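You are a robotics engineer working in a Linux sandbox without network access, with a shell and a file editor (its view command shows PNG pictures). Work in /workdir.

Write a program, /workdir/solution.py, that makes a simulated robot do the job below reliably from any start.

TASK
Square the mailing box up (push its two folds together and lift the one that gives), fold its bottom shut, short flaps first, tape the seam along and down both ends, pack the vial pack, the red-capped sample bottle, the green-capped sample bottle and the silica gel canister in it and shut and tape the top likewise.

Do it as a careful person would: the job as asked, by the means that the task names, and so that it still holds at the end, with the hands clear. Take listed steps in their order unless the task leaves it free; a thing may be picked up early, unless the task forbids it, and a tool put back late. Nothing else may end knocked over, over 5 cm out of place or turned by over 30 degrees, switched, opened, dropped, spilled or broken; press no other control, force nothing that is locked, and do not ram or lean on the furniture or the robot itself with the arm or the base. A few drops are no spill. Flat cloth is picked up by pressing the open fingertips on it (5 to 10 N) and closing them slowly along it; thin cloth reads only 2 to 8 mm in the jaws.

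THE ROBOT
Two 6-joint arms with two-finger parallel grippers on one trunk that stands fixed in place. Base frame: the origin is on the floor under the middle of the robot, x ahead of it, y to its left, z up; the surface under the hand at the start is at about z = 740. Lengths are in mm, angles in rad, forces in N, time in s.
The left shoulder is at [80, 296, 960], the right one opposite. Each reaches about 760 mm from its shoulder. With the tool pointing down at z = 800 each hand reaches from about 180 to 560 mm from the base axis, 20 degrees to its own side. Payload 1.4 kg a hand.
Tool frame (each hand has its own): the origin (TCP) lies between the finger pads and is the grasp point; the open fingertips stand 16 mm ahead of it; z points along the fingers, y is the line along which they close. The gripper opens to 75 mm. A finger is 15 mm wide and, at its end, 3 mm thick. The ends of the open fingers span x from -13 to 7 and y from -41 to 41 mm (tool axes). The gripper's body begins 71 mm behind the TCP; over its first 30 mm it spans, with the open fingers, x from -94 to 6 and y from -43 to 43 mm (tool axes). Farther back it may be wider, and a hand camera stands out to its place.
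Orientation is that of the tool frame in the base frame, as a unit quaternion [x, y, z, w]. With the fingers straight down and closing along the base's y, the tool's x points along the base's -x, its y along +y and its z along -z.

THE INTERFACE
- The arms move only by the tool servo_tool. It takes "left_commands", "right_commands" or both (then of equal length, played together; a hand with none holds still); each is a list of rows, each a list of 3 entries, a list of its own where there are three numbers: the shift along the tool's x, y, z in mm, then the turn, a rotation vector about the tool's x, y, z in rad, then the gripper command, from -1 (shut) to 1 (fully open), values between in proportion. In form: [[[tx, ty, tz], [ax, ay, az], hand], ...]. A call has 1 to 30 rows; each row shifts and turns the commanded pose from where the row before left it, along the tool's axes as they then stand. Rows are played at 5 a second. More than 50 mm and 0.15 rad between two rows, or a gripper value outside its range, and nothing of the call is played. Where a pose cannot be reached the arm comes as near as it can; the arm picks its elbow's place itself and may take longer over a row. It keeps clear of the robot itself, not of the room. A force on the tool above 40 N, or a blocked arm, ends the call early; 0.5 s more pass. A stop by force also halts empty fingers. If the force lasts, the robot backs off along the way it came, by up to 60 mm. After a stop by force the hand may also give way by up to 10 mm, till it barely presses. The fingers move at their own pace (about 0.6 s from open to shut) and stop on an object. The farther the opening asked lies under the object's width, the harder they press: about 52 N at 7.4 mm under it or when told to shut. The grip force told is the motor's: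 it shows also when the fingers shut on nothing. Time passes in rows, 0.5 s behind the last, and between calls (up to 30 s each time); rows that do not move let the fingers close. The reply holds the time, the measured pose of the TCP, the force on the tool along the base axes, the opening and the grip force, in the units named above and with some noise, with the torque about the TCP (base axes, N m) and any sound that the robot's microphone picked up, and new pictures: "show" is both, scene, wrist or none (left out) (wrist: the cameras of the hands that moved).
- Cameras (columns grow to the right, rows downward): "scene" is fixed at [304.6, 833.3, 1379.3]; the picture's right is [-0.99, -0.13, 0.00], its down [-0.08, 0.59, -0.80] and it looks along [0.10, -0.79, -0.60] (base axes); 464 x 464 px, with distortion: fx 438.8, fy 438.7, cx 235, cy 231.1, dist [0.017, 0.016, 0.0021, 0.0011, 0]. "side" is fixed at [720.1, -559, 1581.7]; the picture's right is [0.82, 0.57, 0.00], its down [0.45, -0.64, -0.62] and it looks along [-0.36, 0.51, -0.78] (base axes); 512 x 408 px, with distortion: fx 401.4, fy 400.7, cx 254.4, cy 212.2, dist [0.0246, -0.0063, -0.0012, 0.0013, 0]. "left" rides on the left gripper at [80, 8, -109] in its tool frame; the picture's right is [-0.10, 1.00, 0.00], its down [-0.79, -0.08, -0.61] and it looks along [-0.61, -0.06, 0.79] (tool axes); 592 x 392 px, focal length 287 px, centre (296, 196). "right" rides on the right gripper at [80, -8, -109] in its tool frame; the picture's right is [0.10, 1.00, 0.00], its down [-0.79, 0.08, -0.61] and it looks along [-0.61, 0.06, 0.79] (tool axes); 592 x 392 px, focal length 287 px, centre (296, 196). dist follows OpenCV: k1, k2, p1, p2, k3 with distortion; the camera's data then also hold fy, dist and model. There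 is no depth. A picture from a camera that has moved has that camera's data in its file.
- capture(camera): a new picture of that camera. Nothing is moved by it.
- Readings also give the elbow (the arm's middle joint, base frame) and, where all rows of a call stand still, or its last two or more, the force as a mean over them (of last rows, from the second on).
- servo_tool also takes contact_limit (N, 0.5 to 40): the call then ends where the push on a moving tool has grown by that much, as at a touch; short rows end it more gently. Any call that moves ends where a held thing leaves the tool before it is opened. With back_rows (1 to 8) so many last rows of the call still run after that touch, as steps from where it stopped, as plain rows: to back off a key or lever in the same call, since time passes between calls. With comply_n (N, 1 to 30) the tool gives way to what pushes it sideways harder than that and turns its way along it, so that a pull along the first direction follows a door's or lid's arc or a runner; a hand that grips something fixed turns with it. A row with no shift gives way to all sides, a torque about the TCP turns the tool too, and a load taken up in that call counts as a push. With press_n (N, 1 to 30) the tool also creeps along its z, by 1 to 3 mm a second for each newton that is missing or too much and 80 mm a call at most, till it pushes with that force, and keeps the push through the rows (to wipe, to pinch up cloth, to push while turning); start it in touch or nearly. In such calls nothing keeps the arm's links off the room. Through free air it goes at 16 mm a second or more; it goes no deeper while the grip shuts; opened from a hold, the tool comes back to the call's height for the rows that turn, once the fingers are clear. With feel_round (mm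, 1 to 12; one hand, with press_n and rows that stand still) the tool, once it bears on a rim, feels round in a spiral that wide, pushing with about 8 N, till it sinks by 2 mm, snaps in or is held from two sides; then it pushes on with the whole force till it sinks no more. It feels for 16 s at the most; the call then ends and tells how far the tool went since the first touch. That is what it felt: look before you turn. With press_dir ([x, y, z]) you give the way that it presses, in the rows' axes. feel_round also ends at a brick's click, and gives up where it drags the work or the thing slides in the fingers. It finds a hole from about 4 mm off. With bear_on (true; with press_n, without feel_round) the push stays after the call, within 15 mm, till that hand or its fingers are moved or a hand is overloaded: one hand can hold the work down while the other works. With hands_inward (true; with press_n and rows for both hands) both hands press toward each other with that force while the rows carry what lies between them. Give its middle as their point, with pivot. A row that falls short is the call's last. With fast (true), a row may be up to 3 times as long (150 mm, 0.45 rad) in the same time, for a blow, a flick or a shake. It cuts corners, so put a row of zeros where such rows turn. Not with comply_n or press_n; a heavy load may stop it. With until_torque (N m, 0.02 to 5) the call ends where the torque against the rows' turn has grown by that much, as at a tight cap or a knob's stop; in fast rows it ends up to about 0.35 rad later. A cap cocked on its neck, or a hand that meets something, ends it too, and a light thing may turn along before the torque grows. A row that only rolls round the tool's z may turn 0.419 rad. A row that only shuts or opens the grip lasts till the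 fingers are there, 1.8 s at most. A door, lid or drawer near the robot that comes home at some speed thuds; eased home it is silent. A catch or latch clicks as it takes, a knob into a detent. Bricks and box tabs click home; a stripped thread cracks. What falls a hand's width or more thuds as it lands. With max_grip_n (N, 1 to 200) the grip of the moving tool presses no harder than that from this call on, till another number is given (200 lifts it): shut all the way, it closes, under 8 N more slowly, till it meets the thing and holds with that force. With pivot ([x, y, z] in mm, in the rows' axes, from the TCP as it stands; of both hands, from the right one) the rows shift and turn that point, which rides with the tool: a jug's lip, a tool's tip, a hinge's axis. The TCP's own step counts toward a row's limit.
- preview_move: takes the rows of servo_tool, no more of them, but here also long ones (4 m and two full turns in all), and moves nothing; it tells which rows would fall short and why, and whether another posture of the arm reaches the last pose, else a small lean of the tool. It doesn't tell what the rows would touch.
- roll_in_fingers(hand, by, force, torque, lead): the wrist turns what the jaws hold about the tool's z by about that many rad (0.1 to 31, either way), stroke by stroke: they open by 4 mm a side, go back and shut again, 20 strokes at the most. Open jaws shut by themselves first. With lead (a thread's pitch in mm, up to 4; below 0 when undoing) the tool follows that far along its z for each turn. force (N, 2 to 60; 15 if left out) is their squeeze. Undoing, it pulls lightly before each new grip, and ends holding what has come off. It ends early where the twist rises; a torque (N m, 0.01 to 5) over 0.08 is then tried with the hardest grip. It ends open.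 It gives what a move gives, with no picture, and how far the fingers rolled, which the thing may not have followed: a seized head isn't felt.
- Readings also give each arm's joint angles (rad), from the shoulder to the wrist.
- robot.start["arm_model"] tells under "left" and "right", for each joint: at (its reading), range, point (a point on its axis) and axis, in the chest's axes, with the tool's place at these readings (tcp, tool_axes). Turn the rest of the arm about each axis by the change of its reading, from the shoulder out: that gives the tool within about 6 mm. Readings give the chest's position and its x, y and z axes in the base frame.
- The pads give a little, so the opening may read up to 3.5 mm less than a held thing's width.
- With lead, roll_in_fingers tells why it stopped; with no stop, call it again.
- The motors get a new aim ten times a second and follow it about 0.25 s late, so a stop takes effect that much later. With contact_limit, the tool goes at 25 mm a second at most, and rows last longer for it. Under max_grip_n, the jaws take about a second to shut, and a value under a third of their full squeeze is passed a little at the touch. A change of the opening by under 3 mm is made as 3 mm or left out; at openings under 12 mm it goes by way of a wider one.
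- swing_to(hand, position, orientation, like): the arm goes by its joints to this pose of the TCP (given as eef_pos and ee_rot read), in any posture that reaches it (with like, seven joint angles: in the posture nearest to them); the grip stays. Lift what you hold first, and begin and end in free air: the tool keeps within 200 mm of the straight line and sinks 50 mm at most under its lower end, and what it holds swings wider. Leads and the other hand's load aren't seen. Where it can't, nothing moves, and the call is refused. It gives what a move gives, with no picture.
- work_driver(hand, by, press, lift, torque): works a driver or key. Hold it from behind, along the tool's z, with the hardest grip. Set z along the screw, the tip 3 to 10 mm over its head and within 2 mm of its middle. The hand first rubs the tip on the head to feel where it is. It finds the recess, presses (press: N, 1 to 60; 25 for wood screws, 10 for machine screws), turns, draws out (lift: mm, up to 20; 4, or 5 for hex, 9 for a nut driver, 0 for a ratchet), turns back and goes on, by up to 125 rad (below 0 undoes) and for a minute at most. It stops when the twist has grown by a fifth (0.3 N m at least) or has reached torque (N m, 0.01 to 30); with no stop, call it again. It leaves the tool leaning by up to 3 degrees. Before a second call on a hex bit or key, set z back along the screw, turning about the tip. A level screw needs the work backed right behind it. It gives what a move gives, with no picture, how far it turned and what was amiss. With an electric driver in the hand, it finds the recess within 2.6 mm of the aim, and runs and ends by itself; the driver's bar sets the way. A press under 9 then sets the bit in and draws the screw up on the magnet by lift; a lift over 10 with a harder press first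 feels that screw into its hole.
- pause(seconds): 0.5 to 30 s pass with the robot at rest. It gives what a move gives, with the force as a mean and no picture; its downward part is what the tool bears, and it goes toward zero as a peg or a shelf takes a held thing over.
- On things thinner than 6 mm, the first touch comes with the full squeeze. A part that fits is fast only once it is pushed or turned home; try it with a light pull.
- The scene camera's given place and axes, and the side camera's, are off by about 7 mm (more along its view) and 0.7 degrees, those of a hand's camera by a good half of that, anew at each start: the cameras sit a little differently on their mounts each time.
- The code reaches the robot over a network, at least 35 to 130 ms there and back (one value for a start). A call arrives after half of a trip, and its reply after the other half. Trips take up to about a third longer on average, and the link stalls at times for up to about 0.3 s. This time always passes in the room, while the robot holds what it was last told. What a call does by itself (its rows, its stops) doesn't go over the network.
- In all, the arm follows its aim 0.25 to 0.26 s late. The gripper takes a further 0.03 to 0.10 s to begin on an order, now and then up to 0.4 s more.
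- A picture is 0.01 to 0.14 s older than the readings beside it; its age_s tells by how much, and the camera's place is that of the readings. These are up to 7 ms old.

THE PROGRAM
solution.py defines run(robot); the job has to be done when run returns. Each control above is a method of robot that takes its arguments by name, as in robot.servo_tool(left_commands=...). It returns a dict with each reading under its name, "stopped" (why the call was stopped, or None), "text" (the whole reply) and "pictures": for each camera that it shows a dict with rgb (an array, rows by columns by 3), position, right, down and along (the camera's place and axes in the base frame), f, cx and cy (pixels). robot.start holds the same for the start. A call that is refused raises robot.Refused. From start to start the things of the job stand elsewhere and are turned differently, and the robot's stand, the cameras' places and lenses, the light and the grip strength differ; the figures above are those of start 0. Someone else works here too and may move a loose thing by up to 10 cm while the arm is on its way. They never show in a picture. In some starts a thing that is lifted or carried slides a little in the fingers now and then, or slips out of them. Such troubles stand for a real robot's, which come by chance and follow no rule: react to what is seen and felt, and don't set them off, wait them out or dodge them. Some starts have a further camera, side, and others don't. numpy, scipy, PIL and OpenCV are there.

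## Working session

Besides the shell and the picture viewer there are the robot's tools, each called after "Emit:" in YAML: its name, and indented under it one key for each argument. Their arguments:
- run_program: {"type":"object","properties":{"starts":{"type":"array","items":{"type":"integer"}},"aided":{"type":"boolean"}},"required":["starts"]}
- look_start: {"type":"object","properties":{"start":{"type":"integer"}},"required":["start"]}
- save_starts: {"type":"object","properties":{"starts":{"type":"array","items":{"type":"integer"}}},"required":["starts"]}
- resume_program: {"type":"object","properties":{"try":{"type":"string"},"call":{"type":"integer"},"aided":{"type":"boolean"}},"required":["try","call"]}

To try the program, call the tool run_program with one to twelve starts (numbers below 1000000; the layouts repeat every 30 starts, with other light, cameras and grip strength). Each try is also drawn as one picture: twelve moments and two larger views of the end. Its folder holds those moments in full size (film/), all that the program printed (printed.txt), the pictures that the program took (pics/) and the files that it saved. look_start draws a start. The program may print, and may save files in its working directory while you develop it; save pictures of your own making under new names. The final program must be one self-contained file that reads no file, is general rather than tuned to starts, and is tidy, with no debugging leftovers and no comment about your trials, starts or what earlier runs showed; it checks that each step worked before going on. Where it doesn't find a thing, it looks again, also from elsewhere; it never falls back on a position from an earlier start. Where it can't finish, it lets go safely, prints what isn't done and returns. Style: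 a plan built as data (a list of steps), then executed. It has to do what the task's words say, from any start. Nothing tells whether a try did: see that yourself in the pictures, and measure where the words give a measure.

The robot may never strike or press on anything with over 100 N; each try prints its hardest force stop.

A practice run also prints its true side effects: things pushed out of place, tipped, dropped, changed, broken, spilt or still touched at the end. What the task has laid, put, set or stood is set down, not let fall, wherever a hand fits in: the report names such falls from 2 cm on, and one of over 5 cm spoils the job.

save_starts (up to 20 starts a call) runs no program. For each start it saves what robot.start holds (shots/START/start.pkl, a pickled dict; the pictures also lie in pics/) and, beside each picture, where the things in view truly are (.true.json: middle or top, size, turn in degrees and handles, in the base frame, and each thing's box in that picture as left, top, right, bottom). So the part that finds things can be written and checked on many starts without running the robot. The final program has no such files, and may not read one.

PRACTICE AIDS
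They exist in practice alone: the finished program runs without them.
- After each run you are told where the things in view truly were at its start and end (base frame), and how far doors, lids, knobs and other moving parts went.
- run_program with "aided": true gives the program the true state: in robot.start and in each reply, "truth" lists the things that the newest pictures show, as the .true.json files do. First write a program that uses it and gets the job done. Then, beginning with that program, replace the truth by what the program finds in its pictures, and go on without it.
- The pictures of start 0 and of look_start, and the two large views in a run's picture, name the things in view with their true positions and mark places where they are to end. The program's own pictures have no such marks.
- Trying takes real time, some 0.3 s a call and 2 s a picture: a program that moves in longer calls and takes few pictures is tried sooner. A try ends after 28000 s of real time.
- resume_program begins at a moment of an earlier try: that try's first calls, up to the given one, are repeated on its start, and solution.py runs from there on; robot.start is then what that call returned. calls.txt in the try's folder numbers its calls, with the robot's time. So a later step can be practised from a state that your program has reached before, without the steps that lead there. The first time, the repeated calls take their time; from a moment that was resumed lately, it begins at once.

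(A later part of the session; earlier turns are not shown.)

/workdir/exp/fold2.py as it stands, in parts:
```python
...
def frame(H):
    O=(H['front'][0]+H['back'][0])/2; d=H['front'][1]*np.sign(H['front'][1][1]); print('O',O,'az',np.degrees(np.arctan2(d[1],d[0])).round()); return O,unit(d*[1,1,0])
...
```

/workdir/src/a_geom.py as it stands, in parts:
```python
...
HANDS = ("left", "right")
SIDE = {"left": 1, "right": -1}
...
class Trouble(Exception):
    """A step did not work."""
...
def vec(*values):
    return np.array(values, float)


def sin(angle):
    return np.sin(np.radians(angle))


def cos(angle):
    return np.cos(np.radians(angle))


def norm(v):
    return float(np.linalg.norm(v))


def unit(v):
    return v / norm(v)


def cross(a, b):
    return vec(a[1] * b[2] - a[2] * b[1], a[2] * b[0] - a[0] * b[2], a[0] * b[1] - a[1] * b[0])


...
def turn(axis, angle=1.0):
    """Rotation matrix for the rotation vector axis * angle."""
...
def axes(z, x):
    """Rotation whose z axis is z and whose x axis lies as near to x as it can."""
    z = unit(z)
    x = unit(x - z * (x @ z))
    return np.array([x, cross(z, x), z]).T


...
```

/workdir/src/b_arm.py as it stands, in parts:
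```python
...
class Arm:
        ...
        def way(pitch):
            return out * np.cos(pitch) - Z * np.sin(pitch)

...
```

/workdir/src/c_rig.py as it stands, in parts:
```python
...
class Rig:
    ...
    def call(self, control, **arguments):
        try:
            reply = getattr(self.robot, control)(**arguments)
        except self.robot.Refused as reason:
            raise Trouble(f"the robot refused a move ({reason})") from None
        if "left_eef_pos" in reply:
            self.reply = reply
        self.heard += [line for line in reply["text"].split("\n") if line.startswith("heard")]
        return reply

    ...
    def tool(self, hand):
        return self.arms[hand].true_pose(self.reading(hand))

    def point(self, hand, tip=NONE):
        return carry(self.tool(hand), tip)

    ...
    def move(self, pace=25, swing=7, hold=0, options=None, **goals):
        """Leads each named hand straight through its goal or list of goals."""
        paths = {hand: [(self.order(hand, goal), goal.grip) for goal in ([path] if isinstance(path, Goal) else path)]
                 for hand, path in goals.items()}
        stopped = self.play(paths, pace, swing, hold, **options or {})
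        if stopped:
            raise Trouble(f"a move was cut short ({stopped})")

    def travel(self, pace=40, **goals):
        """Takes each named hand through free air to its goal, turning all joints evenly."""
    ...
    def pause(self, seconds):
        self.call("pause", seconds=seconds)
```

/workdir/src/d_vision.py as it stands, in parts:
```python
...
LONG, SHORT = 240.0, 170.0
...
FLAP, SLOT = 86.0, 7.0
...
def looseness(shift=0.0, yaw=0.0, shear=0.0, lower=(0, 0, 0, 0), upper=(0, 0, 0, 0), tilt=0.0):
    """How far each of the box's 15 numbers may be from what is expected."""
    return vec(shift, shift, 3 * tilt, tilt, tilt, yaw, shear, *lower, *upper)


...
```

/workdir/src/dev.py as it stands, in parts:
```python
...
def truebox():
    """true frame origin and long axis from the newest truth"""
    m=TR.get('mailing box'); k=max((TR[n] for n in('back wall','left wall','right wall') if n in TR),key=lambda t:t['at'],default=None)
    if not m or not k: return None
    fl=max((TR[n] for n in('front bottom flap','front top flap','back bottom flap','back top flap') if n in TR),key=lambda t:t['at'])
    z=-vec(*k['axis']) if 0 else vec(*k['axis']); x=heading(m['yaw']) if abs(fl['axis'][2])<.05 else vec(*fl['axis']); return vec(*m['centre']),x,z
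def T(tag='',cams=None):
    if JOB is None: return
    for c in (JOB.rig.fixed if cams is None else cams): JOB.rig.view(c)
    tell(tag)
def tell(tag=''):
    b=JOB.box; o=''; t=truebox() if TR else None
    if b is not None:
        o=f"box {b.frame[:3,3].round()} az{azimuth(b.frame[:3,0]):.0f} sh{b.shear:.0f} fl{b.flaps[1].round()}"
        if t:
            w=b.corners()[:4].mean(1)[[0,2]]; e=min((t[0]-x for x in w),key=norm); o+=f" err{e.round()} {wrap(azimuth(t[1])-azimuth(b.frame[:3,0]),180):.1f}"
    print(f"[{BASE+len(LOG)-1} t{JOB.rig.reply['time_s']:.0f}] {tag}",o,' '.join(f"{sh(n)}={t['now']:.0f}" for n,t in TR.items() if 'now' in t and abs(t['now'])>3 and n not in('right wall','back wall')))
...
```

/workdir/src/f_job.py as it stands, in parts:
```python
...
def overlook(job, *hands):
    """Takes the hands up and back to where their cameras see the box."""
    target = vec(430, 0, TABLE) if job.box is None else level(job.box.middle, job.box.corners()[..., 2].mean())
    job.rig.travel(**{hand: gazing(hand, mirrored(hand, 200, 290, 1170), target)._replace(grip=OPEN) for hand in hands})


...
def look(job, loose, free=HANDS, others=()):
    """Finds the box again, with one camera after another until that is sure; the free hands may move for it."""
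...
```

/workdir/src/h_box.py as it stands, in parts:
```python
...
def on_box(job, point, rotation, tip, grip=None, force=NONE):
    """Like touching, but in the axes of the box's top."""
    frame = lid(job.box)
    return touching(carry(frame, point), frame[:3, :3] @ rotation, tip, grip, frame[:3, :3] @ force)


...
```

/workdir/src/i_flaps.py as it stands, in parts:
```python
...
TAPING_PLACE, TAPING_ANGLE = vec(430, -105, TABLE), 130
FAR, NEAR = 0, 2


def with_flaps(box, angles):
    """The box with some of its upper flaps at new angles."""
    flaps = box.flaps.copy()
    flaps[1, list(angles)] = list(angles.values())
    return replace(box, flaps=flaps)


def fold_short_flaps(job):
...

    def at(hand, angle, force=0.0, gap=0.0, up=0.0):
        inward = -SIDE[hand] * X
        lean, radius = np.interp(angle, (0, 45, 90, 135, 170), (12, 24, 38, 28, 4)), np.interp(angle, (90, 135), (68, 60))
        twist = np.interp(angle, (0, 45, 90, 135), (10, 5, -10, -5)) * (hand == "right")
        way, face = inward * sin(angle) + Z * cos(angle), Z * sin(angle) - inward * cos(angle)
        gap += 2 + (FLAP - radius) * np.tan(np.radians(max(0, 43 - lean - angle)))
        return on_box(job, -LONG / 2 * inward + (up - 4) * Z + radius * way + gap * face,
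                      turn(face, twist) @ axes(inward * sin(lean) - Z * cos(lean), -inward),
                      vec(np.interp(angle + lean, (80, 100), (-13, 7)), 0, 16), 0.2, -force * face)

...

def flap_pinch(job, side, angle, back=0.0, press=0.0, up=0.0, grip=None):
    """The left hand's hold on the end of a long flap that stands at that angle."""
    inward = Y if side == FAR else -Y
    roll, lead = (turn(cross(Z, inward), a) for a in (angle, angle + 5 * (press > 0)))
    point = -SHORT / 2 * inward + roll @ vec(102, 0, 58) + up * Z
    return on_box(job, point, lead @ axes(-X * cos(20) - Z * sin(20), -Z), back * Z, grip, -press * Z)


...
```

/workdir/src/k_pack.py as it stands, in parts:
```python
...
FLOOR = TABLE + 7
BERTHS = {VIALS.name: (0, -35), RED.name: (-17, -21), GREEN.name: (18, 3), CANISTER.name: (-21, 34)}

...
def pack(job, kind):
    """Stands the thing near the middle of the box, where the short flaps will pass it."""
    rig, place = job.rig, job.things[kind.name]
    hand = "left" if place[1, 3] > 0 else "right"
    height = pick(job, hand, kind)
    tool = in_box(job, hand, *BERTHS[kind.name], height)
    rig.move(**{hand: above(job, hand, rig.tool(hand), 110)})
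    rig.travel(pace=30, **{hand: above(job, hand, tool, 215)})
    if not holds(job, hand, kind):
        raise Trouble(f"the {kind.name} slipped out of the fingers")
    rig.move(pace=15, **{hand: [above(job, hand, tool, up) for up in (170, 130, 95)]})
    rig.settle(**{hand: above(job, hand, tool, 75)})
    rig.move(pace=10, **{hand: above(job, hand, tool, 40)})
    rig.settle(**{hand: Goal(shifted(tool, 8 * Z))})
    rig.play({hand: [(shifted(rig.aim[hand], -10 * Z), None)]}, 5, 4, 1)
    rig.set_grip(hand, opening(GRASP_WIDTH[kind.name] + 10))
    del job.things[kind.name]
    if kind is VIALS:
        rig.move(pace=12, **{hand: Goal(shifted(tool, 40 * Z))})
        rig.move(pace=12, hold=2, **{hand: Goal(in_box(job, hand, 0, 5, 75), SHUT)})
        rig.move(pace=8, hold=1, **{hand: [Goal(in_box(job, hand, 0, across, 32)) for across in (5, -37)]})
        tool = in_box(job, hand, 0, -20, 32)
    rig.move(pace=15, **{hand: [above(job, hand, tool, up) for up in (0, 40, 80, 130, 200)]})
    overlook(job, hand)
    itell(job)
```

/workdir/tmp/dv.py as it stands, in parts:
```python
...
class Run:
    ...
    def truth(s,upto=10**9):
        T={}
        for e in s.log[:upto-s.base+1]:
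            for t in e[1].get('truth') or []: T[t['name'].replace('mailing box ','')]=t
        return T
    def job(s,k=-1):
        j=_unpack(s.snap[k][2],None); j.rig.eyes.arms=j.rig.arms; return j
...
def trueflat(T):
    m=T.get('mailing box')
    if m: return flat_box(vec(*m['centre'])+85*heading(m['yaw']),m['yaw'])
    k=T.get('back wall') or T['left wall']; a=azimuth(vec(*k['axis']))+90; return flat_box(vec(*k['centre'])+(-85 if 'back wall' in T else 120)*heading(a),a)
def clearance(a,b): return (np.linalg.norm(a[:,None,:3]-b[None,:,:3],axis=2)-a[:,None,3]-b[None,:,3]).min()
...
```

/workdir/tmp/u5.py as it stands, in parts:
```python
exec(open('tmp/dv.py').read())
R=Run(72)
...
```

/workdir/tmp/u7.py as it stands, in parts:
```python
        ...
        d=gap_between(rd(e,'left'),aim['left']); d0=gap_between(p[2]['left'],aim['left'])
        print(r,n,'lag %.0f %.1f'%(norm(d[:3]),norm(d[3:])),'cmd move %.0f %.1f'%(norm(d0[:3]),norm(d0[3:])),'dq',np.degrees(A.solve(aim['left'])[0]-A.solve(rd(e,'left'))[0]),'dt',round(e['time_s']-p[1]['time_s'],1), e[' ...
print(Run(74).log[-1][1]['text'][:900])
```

```bash
cd /workdir && head -52 runs/075_start22/printed.txt | cut -c1-150; ./lg 75 385 398 lr | cut -c1-220
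```

```text
[197 t422] held box [ 430. -106.  876.] az130 sh88 fl[90. 92. 90. 92.] err[-2.  2. -0.] 0.2 fbf=90 rbf=102 bbf=90 lbf=104 lw=88
  -185 30 -35 0 0 [-184.    1.   35.] [-191.    4.   36.] l-35 sk2 ti-1 
  -165 20 -40 0 0 [-167.    0.   26.] [-172.    8.   28.] l-40 sk-0 ti-1 
[201 t427] lane -4.1 seam 0.0 -0.005 roller 4.8 50 box [ 430. -106.  876.] az130 sh88 fl[90. 92. 90. 92.] err[-2.  2. -0.] 0.2 fbf=91 rbf=102 bbf=90 l
  -162 -62 -40 0 0 [-164.   -2.  -54.] [-167.    2.  -54.] l-40 sk1 ti-0 
  -152 -62 -40 0 0 [-152.   -2.  -63.] [-155.    4.  -61.] l-42 sk-0 ti0 
  -136 -62 -40 2 2 [-131.   -5.  -51.] [-137.   -2.  -51.] l-42 sk1 ti-0 
  -131 -62 -40 4 2 [-129.   -5.  -51.] [-137.    0.  -50.] l-40 sk1 ti-1 r
  -129 -46 -40 4 2 [-129.   -5.  -40.] [-135.   -2.  -39.] l-40 sk2 ti-0 
  -129 -30 -40 4 2 [-128.   -6.  -23.] [-136.   -2.  -23.] l-40 sk2 ti-0 r
  -128 -14 -40 4 2 [-128.   -5.   -8.] [-136.    1.   -7.] l-40 sk1 ti0 r
  -128 0 -38 3 2 [-113.    3.   12.] [-119.    8.   13.] l-41 sk-2 ti-0 r
  -108 12 -32 2 -5 [-111.   -4.   11.] [-118.    1.   12.] l-29 sk1 ti0 
  -95 11 -22 2 -7 [-94.  -8.  10.] [-100.   -1.   13.] l-21 sk-0 ti0 
  -78 10 -12 2 -8 [-71.  -3.  10.] [-74.   3.  14.] l-14 sk-0 ti0 r
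  -60 10 -5 2 -9 [-52.  -5.   9.] [-56.   0.  13.] l-6 sk1 ti0 r
  -30 9 0 2 -8 [-20.  -5.   9.] [-24.   1.  13.] l-0 sk-1 ti-0 r
  0 9 5 2 -8 [ 9. -5.  9.] [ 4. -0. 13.] l5 sk-1 ti-0 r
  30 9 10 2 -8 [41. -5.  9.] [38. -1. 14.] l10 sk1 ti-0 r
  58 9 10 2 -8 [67. -5.  9.] [61. -1. 13.] l11 sk-0 ti0 r
  82 9 15 2 -8 [93. -3.  9.] [89.  1. 14.] l15 sk1 ti-0 r
  100 9 35 2 -7 [112. -10.  11.] [109.  -8.  13.] l35 sk1 ti-1 r
  108 11 55 2 -6 [119.  -9.  11.] [115.  -6.  14.] l56 sk-0 ti0 
  112 11 68 2 -4 [121.  -8.  12.] [118.  -6.  14.] l69 sk-0 ti0 
  129 12 72 2 -4 [141.  -3. -11.] [139.  -2. -12.] l70 sk-0 ti2 
  141 -12 74 -3 -2 [135.   5. -19.] [135.   6. -18.] l77 sk3 ti1 
  135 -16 74 -6 -2 [132.   3. -22.] [136.   5. -22.] l76 sk1 ti1 r
  132 -27 74 -6 -2 [129.  -1. -28.] [135.   0. -27.] l75 sk3 ti-1 
  129 -38 74 -6 -2 [128.  -4. -39.] [137.  -2. -41.] l74 sk2 ti-0 r
  128 -51 62 -6 -2 [125.  -4. -49.] [135.  -1. -48.] l64 sk3 ti0 
  125 -64 62 -6 -2 [125.  -8. -58.] [134.  -6. -56.] l63 sk2 ti0 
  125 -62 50 -4 -2 [126.  -8. -62.] [135.  -5. -61.] l50 sk2 ti-0 
  126 -62 40 -4 -2 [126.  -5. -62.] [136.  -2. -61.] l40 sk3 ti0 s
  170 -60 25 0 0 [169.  -4. -61.] [175.  -1. -58.] l25 sk5 ti-0 
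  175 50 15 0 0 [177.  -5.  51.] [184.  -3.  53.] l15 sk4 ti0 
  0 90 0 0 0 [ 0. -2. 92.] [ 7. 12. 94.] l-0 sk4 ti1 
[252 t534] bottom: tape the seam box [ 441. -105.  876.] az134 sh87 fl[90. 92. 89. 92.] err[-1. -0. -0.] -0.8 fbf=90 rbf=102 bbf=90 lbf=104 lw=88
[270 t571] turn the box to face t box [478.  -1. 876.] az94 sh90 fl[90. 92. 89. 92.] err[-1.  5. -0.] -1.3 fbf=91 rbf=102 bbf=90 lbf=104 lw=88
[277 t586] top box [478.  -1. 876.] az94 sh90 fl[90. 92. 89. 92.] err[ 39.   2. 128.] -1.3 fbf=91 rbf=102 bbf=90 lbf=103 lw=88
[282 t596] tip it onto its side box [444. -12. 828.] az-85 sh92 fl[0. 0. 0. 0.] err[-1.  0. -0.] -0.7 fbf=90 rbf=101 bbf=90 lbf=102 lw=88
[293 t620] stand it on its bottom box [406.  -7. 792.] az108 sh92 fl[-2. -2. -2. -1.] err[-1. -1. -0.] -0.2 fbf=90 rbf=101 bbf=90 lbf=101 lw=88
    [('v', array([ -0., -52., -72.]), 10)]
[318 t670] pack the vial pack box [406.  -7. 792.] az108 sh92 fl[-2. -2. -2. -1.] err[ 7.  2. -0.] 0.8 fbf=90 rbf=96 bbf=90 lbf=98 lw=88
    [('v', array([  1., -52., -72.]), 11), ('r', array([-10., -11., -64.]), 0)]
[340 t713] pack the red-capped sa box [406.  -7. 792.] az108 sh92 fl[-2. -2. -2. -1.] err[ 7.  2. -0.] 0.8 fbf=90 rbf=96 bbf=90 lbf=98 lw=88
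    [('v', array([  0., -53., -72.]), 11), ('r', array([-16., -12., -64.]), 0), ('g', array([ 13.,  14., -60.]), 16)]
[362 t751] pack the green-capped  box [406.  -7. 792.] az108 sh92 fl[-2. -2. -2. -1.] err[ 7.  2. -0.] 0.8 fbf=90 rbf=96 bbf=90 lbf=93 lw=88
    [('v', array([  0., -62., -74.]), 7), ('r', array([-16., -18., -64.]), 0), ('g', array([ 14.,   8., -60.]), 16), ('s', array([-19.,  37., -74.]), 
[385 t793] pack the silica gel ca box [406.  -7. 792.] az108 sh92 fl[-2. -2. -2. -1.] err[ 0. -6. -0.] -1.2 fbf=90 rbf=94 bbf=90 lbf=92 lw=88
[397 t825] n7 reached [170, 170] box [406.  -7. 792.] az108 sh92 fl[-2. -2. -2. -1.] err[  35. -106.   -0.] -3.2 fbf=90 rbf=90 bbf=90 lbf=90 lw=88 rtf
[405 t852] top: fold the short fl box [ 441. -108.  792.] az105 sh92 fl[-2. 92. -1. 92.] err[-1. -2. -0.] -0.4 fbf=90 rbf=90 bbf=90 lbf=90 lw=88 rtf=3
  !stop 414 stopped in row 14 (left hand): the held thing left the tool; the commanded pose is now the measured one
385 serv L[ 297 217 1080] F[3 0 3] w75 R[ 297 -220 1081] F[ 0 0 -0] w75 [489, 14, 792.0] -73.0 t90 fbf=90 rbf=94 bbf=90 lbf=92 bw=92 
386 serv L[351 160 930] F[1 0 1] w45 R[ 462 -182 930] F[-6 -2 -2] w45 [489, 14, 792.0] -73.0 t90 fbf=90 rbf=94 bbf=90 lbf=92 bw=92 
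387 serv L[358 140 905] F[-1 2 -0] w45 R[ 456 -159 907] F[2 0 1] w45 [489, 14, 792.0] -73.0 t90 fbf=90 rbf=94 bbf=90 lbf=92 bw=92 
388 serv L[368 117 905] F[-0 0 1] w45 R[ 450 -142 907] F[-1 -1 1] w45 [489, 14, 792.0] -73.0 t90 fbf=90 rbf=93 bbf=90 lbf=92 bw=92 
389 serv L[373 98 903] F[-0 3 3] w45 R[ 443 -123 902] F[-2 -4 0] w45 [489, 14, 792.0] -73.0 t90 fbf=90 rbf=93 bbf=90 lbf=92 bw=92 rtf=14 ltf=10 
390 serv L[376 88 897] F[-0 3 2] w45 R[ 443 -112 892] F[-1 -5 1] w45 [489, 14, 792.0] -73.0 t90 fbf=90 rbf=93 bbf=90 lbf=92 bw=92 rtf=22 ltf=18 
391 serv L[371 88 883] F[-2 5 2] w45 R[ 441 -104 886] F[ 1 -6 0] w45 [489, 14, 792.0] -73.0 t90 fbf=90 rbf=92 bbf=90 lbf=90 bw=92 rtf=31 ltf=20 
392 serv L[366 89 871] F[-1 6 3] w45 R[437 -94 877] F[ 1 -4 4] w45 [489, 14, 792.0] -73.0 t90 fbf=90 rbf=92 bbf=90 lbf=90 bw=92 rtf=46 ltf=22 
393 serv L[363 84 857] F[-1 7 6] w45 R[431 -88 864] F[-2 -5 2] w45 [492, 3, 792.0] -74.0 t90 fbf=90 rbf=90 bbf=90 lbf=90 bw=92 rtf=65 ltf=21 
394 serv L[375 54 849] F[-2 3 1] w45 R[419 -61 858] F[0 0 2] w45 [505, -40, 792.0] -74.0 t90 fbf=90 rbf=90 bbf=90 lbf=90 bw=92 rtf=40 ltf=12 
395 serv L[382 46 827] F[-0 1 3] w45 R[414 -69 814] F[2 2 0] w45 [508, -49, 792.0] -75.0 t90 fbf=90 rbf=90 bbf=90 lbf=90 bw=92 rtf=38 ltf=14 
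396 serv L[359 106 777] F[-1 1 0] w45 R[ 442 -115 789] F[-0 1 2] w45 [524, -86, 792.0] -75.0 t90 fbf=90 rbf=90 bbf=90 lbf=90 bw=92 rtf=38 ltf=8 
397 paus L[359 105 778] F[-2 2 0] w45 R[ 442 -115 789] F[-1 0 3] w45 [524, -86, 792.0] -75.0 t90 fbf=90 rbf=90 bbf=90 lbf=90 bw=92 rtf=38 ltf=8 
398 serv L[380 54 912] F[-4 3 -1] w45 R[427 -76 912] F[-1 -1 -1] w45 [524, -87, 792.0] -75.0 t90 fbf=90 rbf=90 bbf=90 lbf=90 bw=92 rtf=39 ltf=8 
```

View /workdir/runs/075_start22/film.png

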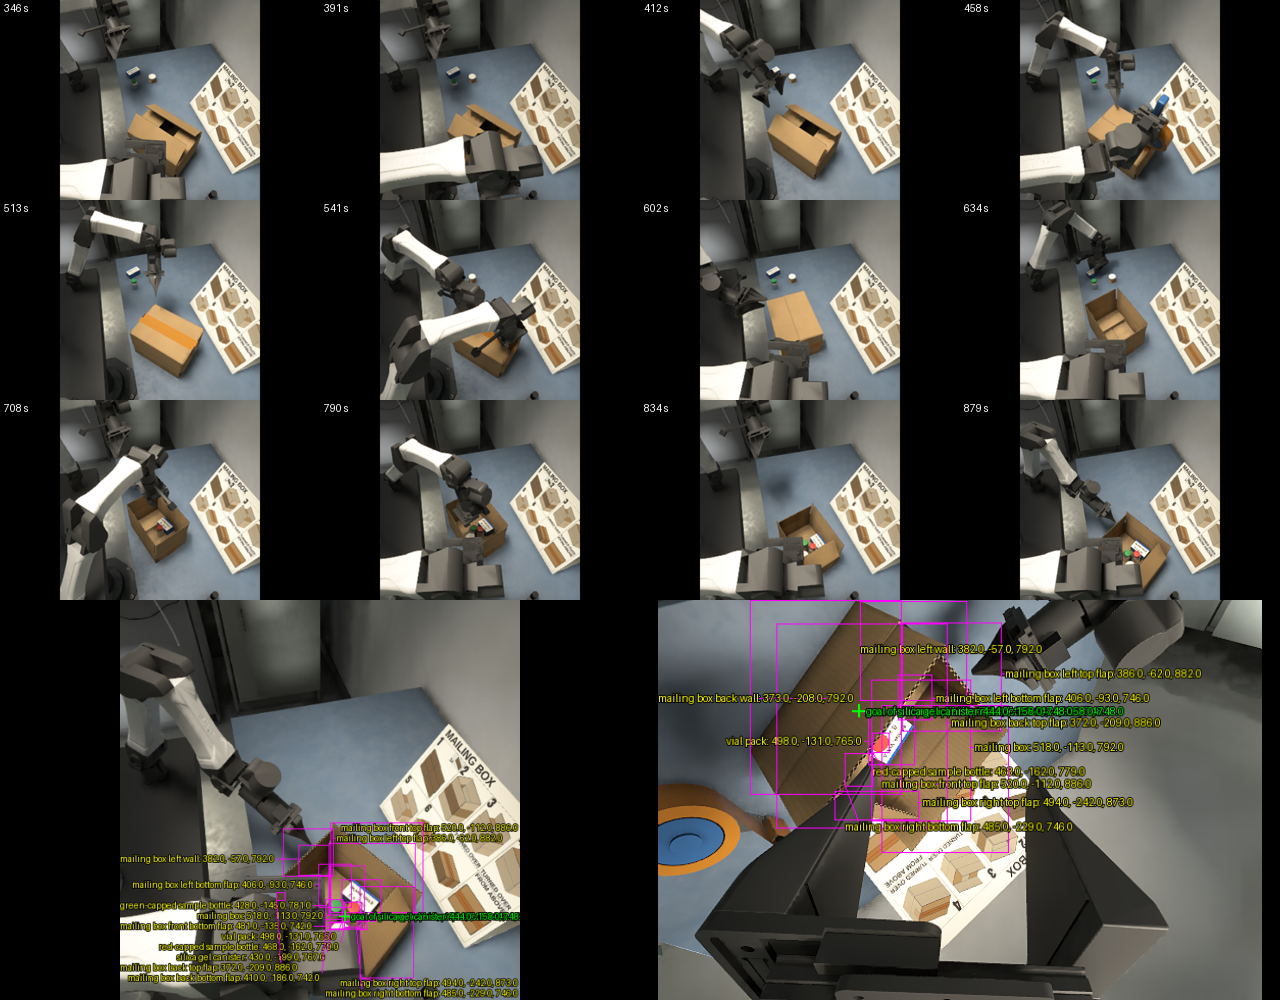

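```bash
cd /workdir; cat > tmp/u8.py <<'E'
exec(open('tmp/dv.py').read())
import sys
def show(r,k,rg,e):
    R=Run(r); j=R.job([s[1] for s in R.snap].index(k)); 
    for n in rg:
        rp=R.log[n-R.base][1]
        if 'left_eef_pos' not in rp: continue
        j.rig.reply=rp; T=R.truth(n); o=''
        ws=[vec(*T[w]['centre']) for w in ('left wall','right wall')]
        for h in HANDS:
            tip=j.rig.point(h,vec(-13,0,16)); w=min((0,1),key=lambda i:norm(ws[i]-tip)); inw=unit(ws[1-w]-ws[w]); d=tip-ws[w]-47*Z
            ang=T[('left','right')[w]+' %s flap'%e]['now']; F=-vec(*rp[h+'_contact_force'])
            z=j.rig.tool(h)[:3,2]
            o+=f"{h[0]}: in{d@inw:4.0f} up{d[2]:4.0f} lat{d@cross(Z,inw):4.0f} pol{np.degrees(np.arctan2(d@inw,d[2])):4.0f} true{ang:4.0f} lean{np.degrees(np.arctan2(z@inw,-z[2])):3.0f} F{F@inw:4.1f},{F[2]:4.1f} | "
        print(n,o,((ws[0]+ws[1])/2)[:2].round())
show(72,'bottom: fold the short flaps',range(118,131),'bottom')
show(75,'top: fold the short flaps',range(386,397),'top')
E
python3 tmp/u8.py
```

```text
118 l: in -45 up  94 lat   1 pol -26 true   0 lean 12 F 2.7, 3.6 | r: in -50 up  94 lat  -2 pol -28 true   0 lean 12 F-0.6,-0.0 |  [415.  -6.]
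119 l: in -20 up  69 lat   0 pol -16 true   0 lean 12 F 1.1, 0.1 | r: in -28 up  67 lat  -3 pol -23 true   0 lean 12 F 1.3,-2.1 |  [415.  -6.]
120 l: in   0 up  68 lat   1 pol   0 true   2 lean 14 F 2.1, 1.0 | r: in  -6 up  67 lat  -2 pol  -5 true   0 lean 14 F 0.5,-0.4 |  [415.  -6.]
121 l: in  16 up  67 lat   0 pol  13 true  11 lean 17 F 3.2,-0.7 | r: in  15 up  67 lat  -1 pol  12 true   9 lean 16 F 3.0, 0.6 |  [416. -10.]
122 l: in  28 up  57 lat   3 pol  26 true  19 lean 19 F 0.2,-2.6 | r: in  29 up  64 lat  -2 pol  24 true  18 lean 19 F 1.9, 0.7 |  [415. -11.]
123 l: in  26 up  48 lat   3 pol  29 true  21 lean 19 F 4.3,-3.3 | r: in  31 up  51 lat  -1 pol  32 true  23 lean 20 F 4.8,-1.1 |  [415. -12.]
124 l: in  29 up  38 lat   2 pol  37 true  28 lean 20 F 4.6,-3.8 | r: in  39 up  45 lat  -2 pol  41 true  34 lean 22 F 5.1,-1.8 |  [415. -12.]
125 l: in  41 up  29 lat   2 pol  55 true  49 lean 22 F 5.6,-4.3 | r: in  51 up  33 lat  -2 pol  57 true  55 lean 25 F 5.9,-2.0 |  [415. -12.]
126 l: in  50 up  19 lat   2 pol  69 true  66 lean 24 F 6.1,-6.0 | r: in  61 up  24 lat  -4 pol  68 true  70 lean 27 F 4.8,-4.3 |  [414. -12.]
127 l: in  52 up  15 lat   1 pol  74 true  75 lean 25 F 5.6,-8.8 | r: in  65 up  19 lat  -4 pol  74 true  80 lean 28 F 5.0,-6.2 |  [416. -12.]
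128 l: in  65 up -14 lat  -5 pol 103 true 117 lean 30 F-1.2,-3.3 | r: in  78 up   3 lat  -5 pol  88 true 100 lean 33 F 0.2,-3.6 |  [416. -12.]
129 l: in  31 up -58 lat   4 pol 152 true 169 lean  6 F-1.0, 0.1 | r: in  35 up -55 lat   0 pol 147 true 167 lean  7 F-2.2,-0.6 |  [416. -12.]
130 l: in  30 up -58 lat   3 pol 153 true 170 lean  6 F-0.1,-0.6 | r: in  35 up -54 lat   0 pol 147 true 167 lean  7 F-2.6,-0.3 |  [416. -12.]
386 l: in -50 up  94 lat  -1 pol -28 true   0 lean 13 F-0.2,-1.3 | r: in -42 up  93 lat  -1 pol -24 true  -0 lean 13 F 0.3, 2.5 |  [408. -15.]
387 l: in -28 up  69 lat  -1 pol -22 true   0 lean 13 F 2.4, 0.1 | r: in -18 up  71 lat  -3 pol -14 true  -0 lean 13 F 0.1,-0.9 |  [408. -15.]
388 l: in  -4 up  70 lat   2 pol  -3 true   0 lean 15 F 0.3,-1.2 | r: in   0 up  71 lat  -2 pol   0 true   2 lean 14 F 1.1,-0.8 |  [408. -15.]
389 l: in  15 up  68 lat   2 pol  13 true  10 lean 18 F 3.3,-2.8 | r: in  21 up  66 lat  -0 pol  17 true  14 lean 17 F 3.1,-0.2 |  [408. -15.]
390 l: in  26 up  62 lat   1 pol  23 true  18 lean 20 F 2.8,-2.5 | r: in  31 up  58 lat  -4 pol  28 true  22 lean 19 F 4.4,-1.2 |  [408. -15.]
391 l: in  25 up  49 lat  -3 pol  27 true  20 lean 20 F 5.1,-2.5 | r: in  39 up  51 lat  -4 pol  37 true  31 lean 21 F 5.7,-0.5 |  [408. -15.]
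392 l: in  22 up  37 lat  -8 pol  32 true  22 lean 20 F 6.5,-3.4 | r: in  49 up  43 lat  -4 pol  49 true  46 lean 23 F 3.9,-3.8 |  [408. -15.]
393 l: in  18 up  22 lat -13 pol  38 true  21 lean 20 F 6.6,-6.1 | r: in  65 up  30 lat  -3 pol  65 true  65 lean 25 F 4.3,-2.3 |  [409. -24.]
394 l: in   4 up  16 lat -12 pol  15 true  12 lean 27 F 3.6,-0.6 | r: in 104 up  25 lat  -2 pol  76 true  12 lean-30 F-0.0,-1.9 |  [422. -67.]
395 l: in   4 up  -5 lat  -9 pol 137 true  14 lean 33 F 0.8,-3.1 | r: in 102 up -18 lat  -7 pol 100 true  14 lean-33 F 0.9,-0.1 |  [425. -76.]
396 l: in -98 up -61 lat -21 pol-122 true   8 lean  2 F 1.3,-0.1 | r: in 112 up -49 lat   0 pol 114 true   8 lean -5 F 1.1,-2.2 |  [ 441. -112.]
```

```bash
cd /workdir && ./lg 75 405 414 l | cut -c1-200; ./lg 72 135 142 l | cut -c1-200; ./lg 75 300 318 l "vial pack" | cut -c1-200
```

```text
406 serv L[489 55 965] F[1 1 1] w39 [524, -87, 792.0] -75.0 t90 fbf=90 rbf=90 bbf=90 lbf=90 bw=92 rtf=39 ltf=8 
407 serv L[489 43 919] F[1 0 1] w39 [524, -87, 792.0] -75.0 t90 fbf=90 rbf=90 bbf=90 lbf=90 bw=92 rtf=39 ltf=8 
408 serv L[500 -1 896] F[-1 1 1] w39 [533, -107, 792.0] -79.0 t90 fbf=90 rbf=90 bbf=90 lbf=90 bw=92 rtf=39 ltf=12 
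409 serv L[502 -4 897] F[-1 1 1] w39 [535, -111, 792.0] -80.0 t90 fbf=90 rbf=90 bbf=90 lbf=90 bw=92 rtf=39 ltf=12 
410 serv L[504 -4 898] F[-1 2 0] w2 [527, -114, 792.0] -78.0 t90 fbf=90 rbf=90 bbf=90 lbf=90 bw=92 rtf=39 ltf=9 
411 serv L[440 13 897] F[ 2 -1 1] w2 [503, -79, 792.0] -54.0 t90 fbf=90 rbf=90 bbf=90 lbf=90 bw=92 rtf=38 ltf=9 
414 serv L[414  1 833] F[ 1 -1 -1] w0 [518, -113, 792.0] -59.0 t90 fbf=90 rbf=90 bbf=90 lbf=90 bw=92 rtf=38 ltf=9 stopped in row 14 (left hand): the held thing left the tool;
135 serv L[ 447 155 1048] F[-1 0 0] w38 [333, -40, 876.0] -69.0 t90 lbf=104 rbf=102 bw=92 bbf=-3 
136 serv L[ 449 147 1001] F[1 1 3] w38 [333, -40, 876.0] -69.0 t90 lbf=104 rbf=102 bw=92 bbf=-3 
137 serv L[468 97 981] F[-0 -0 0] w38 [333, -40, 876.0] -69.0 t90 lbf=104 rbf=102 bw=92 bbf=-3 
138 serv L[468 97 980] F[-1 0 -2] w3 [333, -41, 876.0] -69.0 t90 lbf=104 rbf=102 bw=92 bbf=-3 
139 serv L[441 18 981] F[0 0 0] w3 [356, -154, 877.0] -51.0 t90 lbf=104 rbf=102 bw=92 bbf=-3 
300 serv L[370 442 757] F[-1 -1 2] w74 [488, 19, 792.0] -72.0 t90 fbf=90 rbf=101 bbf=90 lbf=101 bw=92 [([368, 444, 759.0], 25, 0)] 
301 serv L[369 441 755] F[-0 0 1] w44 [488, 19, 792.0] -72.0 t90 fbf=90 rbf=101 bbf=90 lbf=101 bw=92 [([370, 441, 759.0], 24, 0)] 
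302 serv L[371 441 859] F[-1 -1 -1] w44 [488, 19, 792.0] -72.0 t90 fbf=90 rbf=101 bbf=90 lbf=101 bw=92 [([373, 442, 862.0], 24, 0)] 
303 serv L[374 441 964] F[-2 -1 -2] w44 [488, 19, 792.0] -72.0 t90 fbf=90 rbf=101 bbf=90 lbf=101 bw=92 [([376, 443, 968.0], 24, 1)] 
304 serv L[445  2 980] F[ 8 -6 2] w44 [488, 19, 792.0] -72.0 t90 fbf=90 rbf=101 bbf=90 lbf=101 bw=92 [([443, 3, 986.0], -73, 19)] 
305 serv L[442  0 858] F[-6 4 -2] w44 [488, 19, 792.0] -72.0 t90 fbf=90 rbf=101 bbf=90 lbf=101 bw=92 [([442, 1, 864.0], -72, 5)] 
306 serv L[441  2 839] F[-2 3 -2] w44 [488, 19, 792.0] -72.0 t90 fbf=90 rbf=101 bbf=90 lbf=101 bw=92 [([440, 1, 844.0], -72, 3)] 
307 serv L[441  1 838] F[-2 2 -1] w44 [488, 19, 792.0] -72.0 t90 fbf=90 rbf=101 bbf=90 lbf=101 bw=92 [([441, 1, 844.0], -72, 3)] 
308 serv L[440  0 803] F[-7 6 -1] w44 [488, 19, 792.0] -72.0 t90 fbf=90 rbf=101 bbf=90 lbf=101 bw=92 [([440, 0, 809.0], -72, 1)] 
309 serv L[442 -2 775] F[-0 -0 1] w44 [488, 19, 792.0] -72.0 t90 fbf=90 rbf=100 bbf=90 lbf=101 bw=92 [([442, -1, 781.0], -72, 1)] 
310 serv L[441 -2 773] F[ 3 -3 3] w44 [488, 19, 792.0] -72.0 t90 fbf=90 rbf=99 bbf=90 lbf=100 bw=92 [([442, -2, 779.0], -72, 1)] 
311 serv L[442 -1 772] F[ 0 -1 2] w44 [488, 19, 792.0] -72.0 t90 fbf=90 rbf=98 bbf=90 lbf=99 bw=92 [([442, -2, 778.0], -72, 2)] 
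312 serv L[443 -1 769] F[ 1 -2 3] w44 [488, 19, 792.0] -72.0 t90 fbf=90 rbf=96 bbf=90 lbf=98 bw=92 [([442, -2, 775.0], -72, 2)] 
313 serv L[442 -1 770] F[ 1 -0 0] w55 [493, 21, 792.0] -72.0 t90 fbf=90 rbf=96 bbf=90 lbf=98 bw=92 [([444, 0, 770.0], -71, 10)] 
314 serv L[440  0 800] F[ 1 -2 -1] w55 [493, 21, 792.0] -72.0 t90 fbf=90 rbf=96 bbf=90 lbf=98 bw=92 [([444, 0, 770.0], -71, 10)] 
315 serv L[403 -12 805] F[-7 6 -0] w22 [493, 21, 792.0] -72.0 t90 fbf=90 rbf=96 bbf=90 lbf=98 bw=92 [([444, 0, 770.0], -71, 10)] 
316 serv L[440 -3 768] F[-4 2 1] w0 [497, 23, 792.0] -71.0 t90 fbf=90 rbf=96 bbf=90 lbf=98 bw=92 [([464, 8, 770.0], -68, 11)] 
317 serv L[430 -8 962] F[-4 4 -2] w0 [496, 22, 792.0] -71.0 t90 fbf=90 rbf=96 bbf=90 lbf=98 bw=92 [([464, 7, 770.0], -68, 10)] 
318 serv L[ 299 216 1080] F[4 0 4] w74 [496, 22, 792.0] -71.0 t90 fbf=90 rbf=96 bbf=90 lbf=98 bw=92 [([464, 7, 770.0], -68, 10)] 
```

```bash
cd /workdir && python3 - <<'E'
s=open('src/i_flaps.py').read()
i=s.index("    def at(hand, angle, force=0.0"); k=s.index("def flap_pinch")
s=s[:i]+'''    def way(hand, angle):
        return Z * cos(angle) - SIDE[hand] * X * sin(angle)

    def at(hand, angle, force=0.0, gap=0.0, out=0.0):
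        inward, face = -SIDE[hand] * X, way(hand, angle - 90)
        lean, radius = np.interp(angle, (0, 45, 90, 135, 170), (12, 24, 38, 28, 4)), np.interp(angle, (70, 135), (67, 60))
        twist = np.interp(angle, (0, 45, 90, 135), (10, 5, -10, -5)) * (hand == "right")
        gap += 2 + (FLAP - radius) * np.tan(np.radians(max(0, 43 - lean - angle)))
        return on_box(job, -LONG / 2 * inward - 4 * Z + (radius + out) * way(hand, angle) + gap * face,
                      turn(face, twist) @ axes(inward * sin(lean) - Z * cos(lean), -inward),
                      vec(np.interp(angle + lean, (80, 100), (-13, 7)), 0, 16), 0.2, -force * face)

    def folded(hand):
        return min(range(-10, 171, 2), key=lambda angle: norm(at(hand, angle).tool[:3, 3] - rig.point(hand)))

    def slipped(hand, angle):
        """How far the fingertip has slid toward the flap's hinge."""
        return (at(hand, angle).tool[:3, 3] - rig.point(hand)) @ job.box.frame[:3, :3] @ way(hand, angle)

    rig.travel(**{hand: at(hand, 0, 0, 35, 25) for hand in HANDS})
    rig.move(pace=12, **{hand: at(hand, 0, 0, 12) for hand in HANDS})
    aim, angles, forces, outs = 0, dict.fromkeys(HANDS, 0), dict.fromkeys(HANDS, 2.0), dict.fromkeys(HANDS, 0.0)
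    for _ in range(26):
        rig.move(pace=8, hold=1, **{hand: at(hand, aim, forces[hand], out=outs[hand]) for hand in HANDS})
        for hand in HANDS:
            angles[hand] = folded(hand)
            forces[hand] = np.clip(forces[hand] + 0.18 * (aim - angles[hand]), 1, 14)
            outs[hand] = np.clip(outs[hand] + 0.6 * slipped(hand, angles[hand]), -8, 16)
        if min(angles.values()) > 84 or max(slipped(hand, angles[hand]) for hand in HANDS) > 32:
            break
        aim = min(angles.values()) + 13
    tell(f"n{_} {angles}")
    if min(angles.values()) > 84:
        rig.move(pace=10, hold=2, **{hand: [at(hand, angle, 4) for angle in np.linspace(105, CREASE, 5)] for hand in HANDS})
        rig.pause(10)
        angles = {hand: folded(hand) for hand in HANDS}
    tell(f"reached {angles}")
    rig.move(pace=12, **{hand: [at(hand, angle, 0, 3) for angle in np.linspace(angles[hand], min(75, angles[hand]), 6)]
                         + [at(hand, min(50, angles[hand] - 20), 0, 10, 30)] for hand in HANDS})
    overlook(job, *HANDS)
    job.box = with_flaps(job.box, {1: 92, 3: 92})
    look(job, looseness(20, 8, 5, upper=(8, 0, 8, 0)))
    if min(angles.values()) < CREASE - 12:
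        raise Trouble("a short flap did not go all the way down")


'''+s[k:]
s=s.replace("FAR, NEAR = 0, 2\n","FAR, NEAR = 0, 2\nCREASE = 152\n")
open('src/i_flaps.py','w').write(s)
s=open('src/k_pack.py').read()
s=s.replace("(0, -35)","(0, -27)").replace("    overlook(job, hand)\n","    overlook(job, hand)\n    look(job, looseness(15, 6, 3, upper=[5] * 4))\n")
open('src/k_pack.py','w').write(s)
E
./bd run=75 from="top: fold the short"
```

```text
resume 075_start22 385 top: fold the short flaps | 385 793.2 s servo_tool
```

```bash
cd /workdir && cat >> src/dev.py <<'E'
_out=[]
import builtins
def print(*a,**k):
    l=' '.join(map(str,a)); open('dev.txt','a').write(l+'\n')
    if not l.startswith((' ','[')) or l.startswith('  !'): builtins.print(l[:260])
E
./bd
```

```text
(no output)
```

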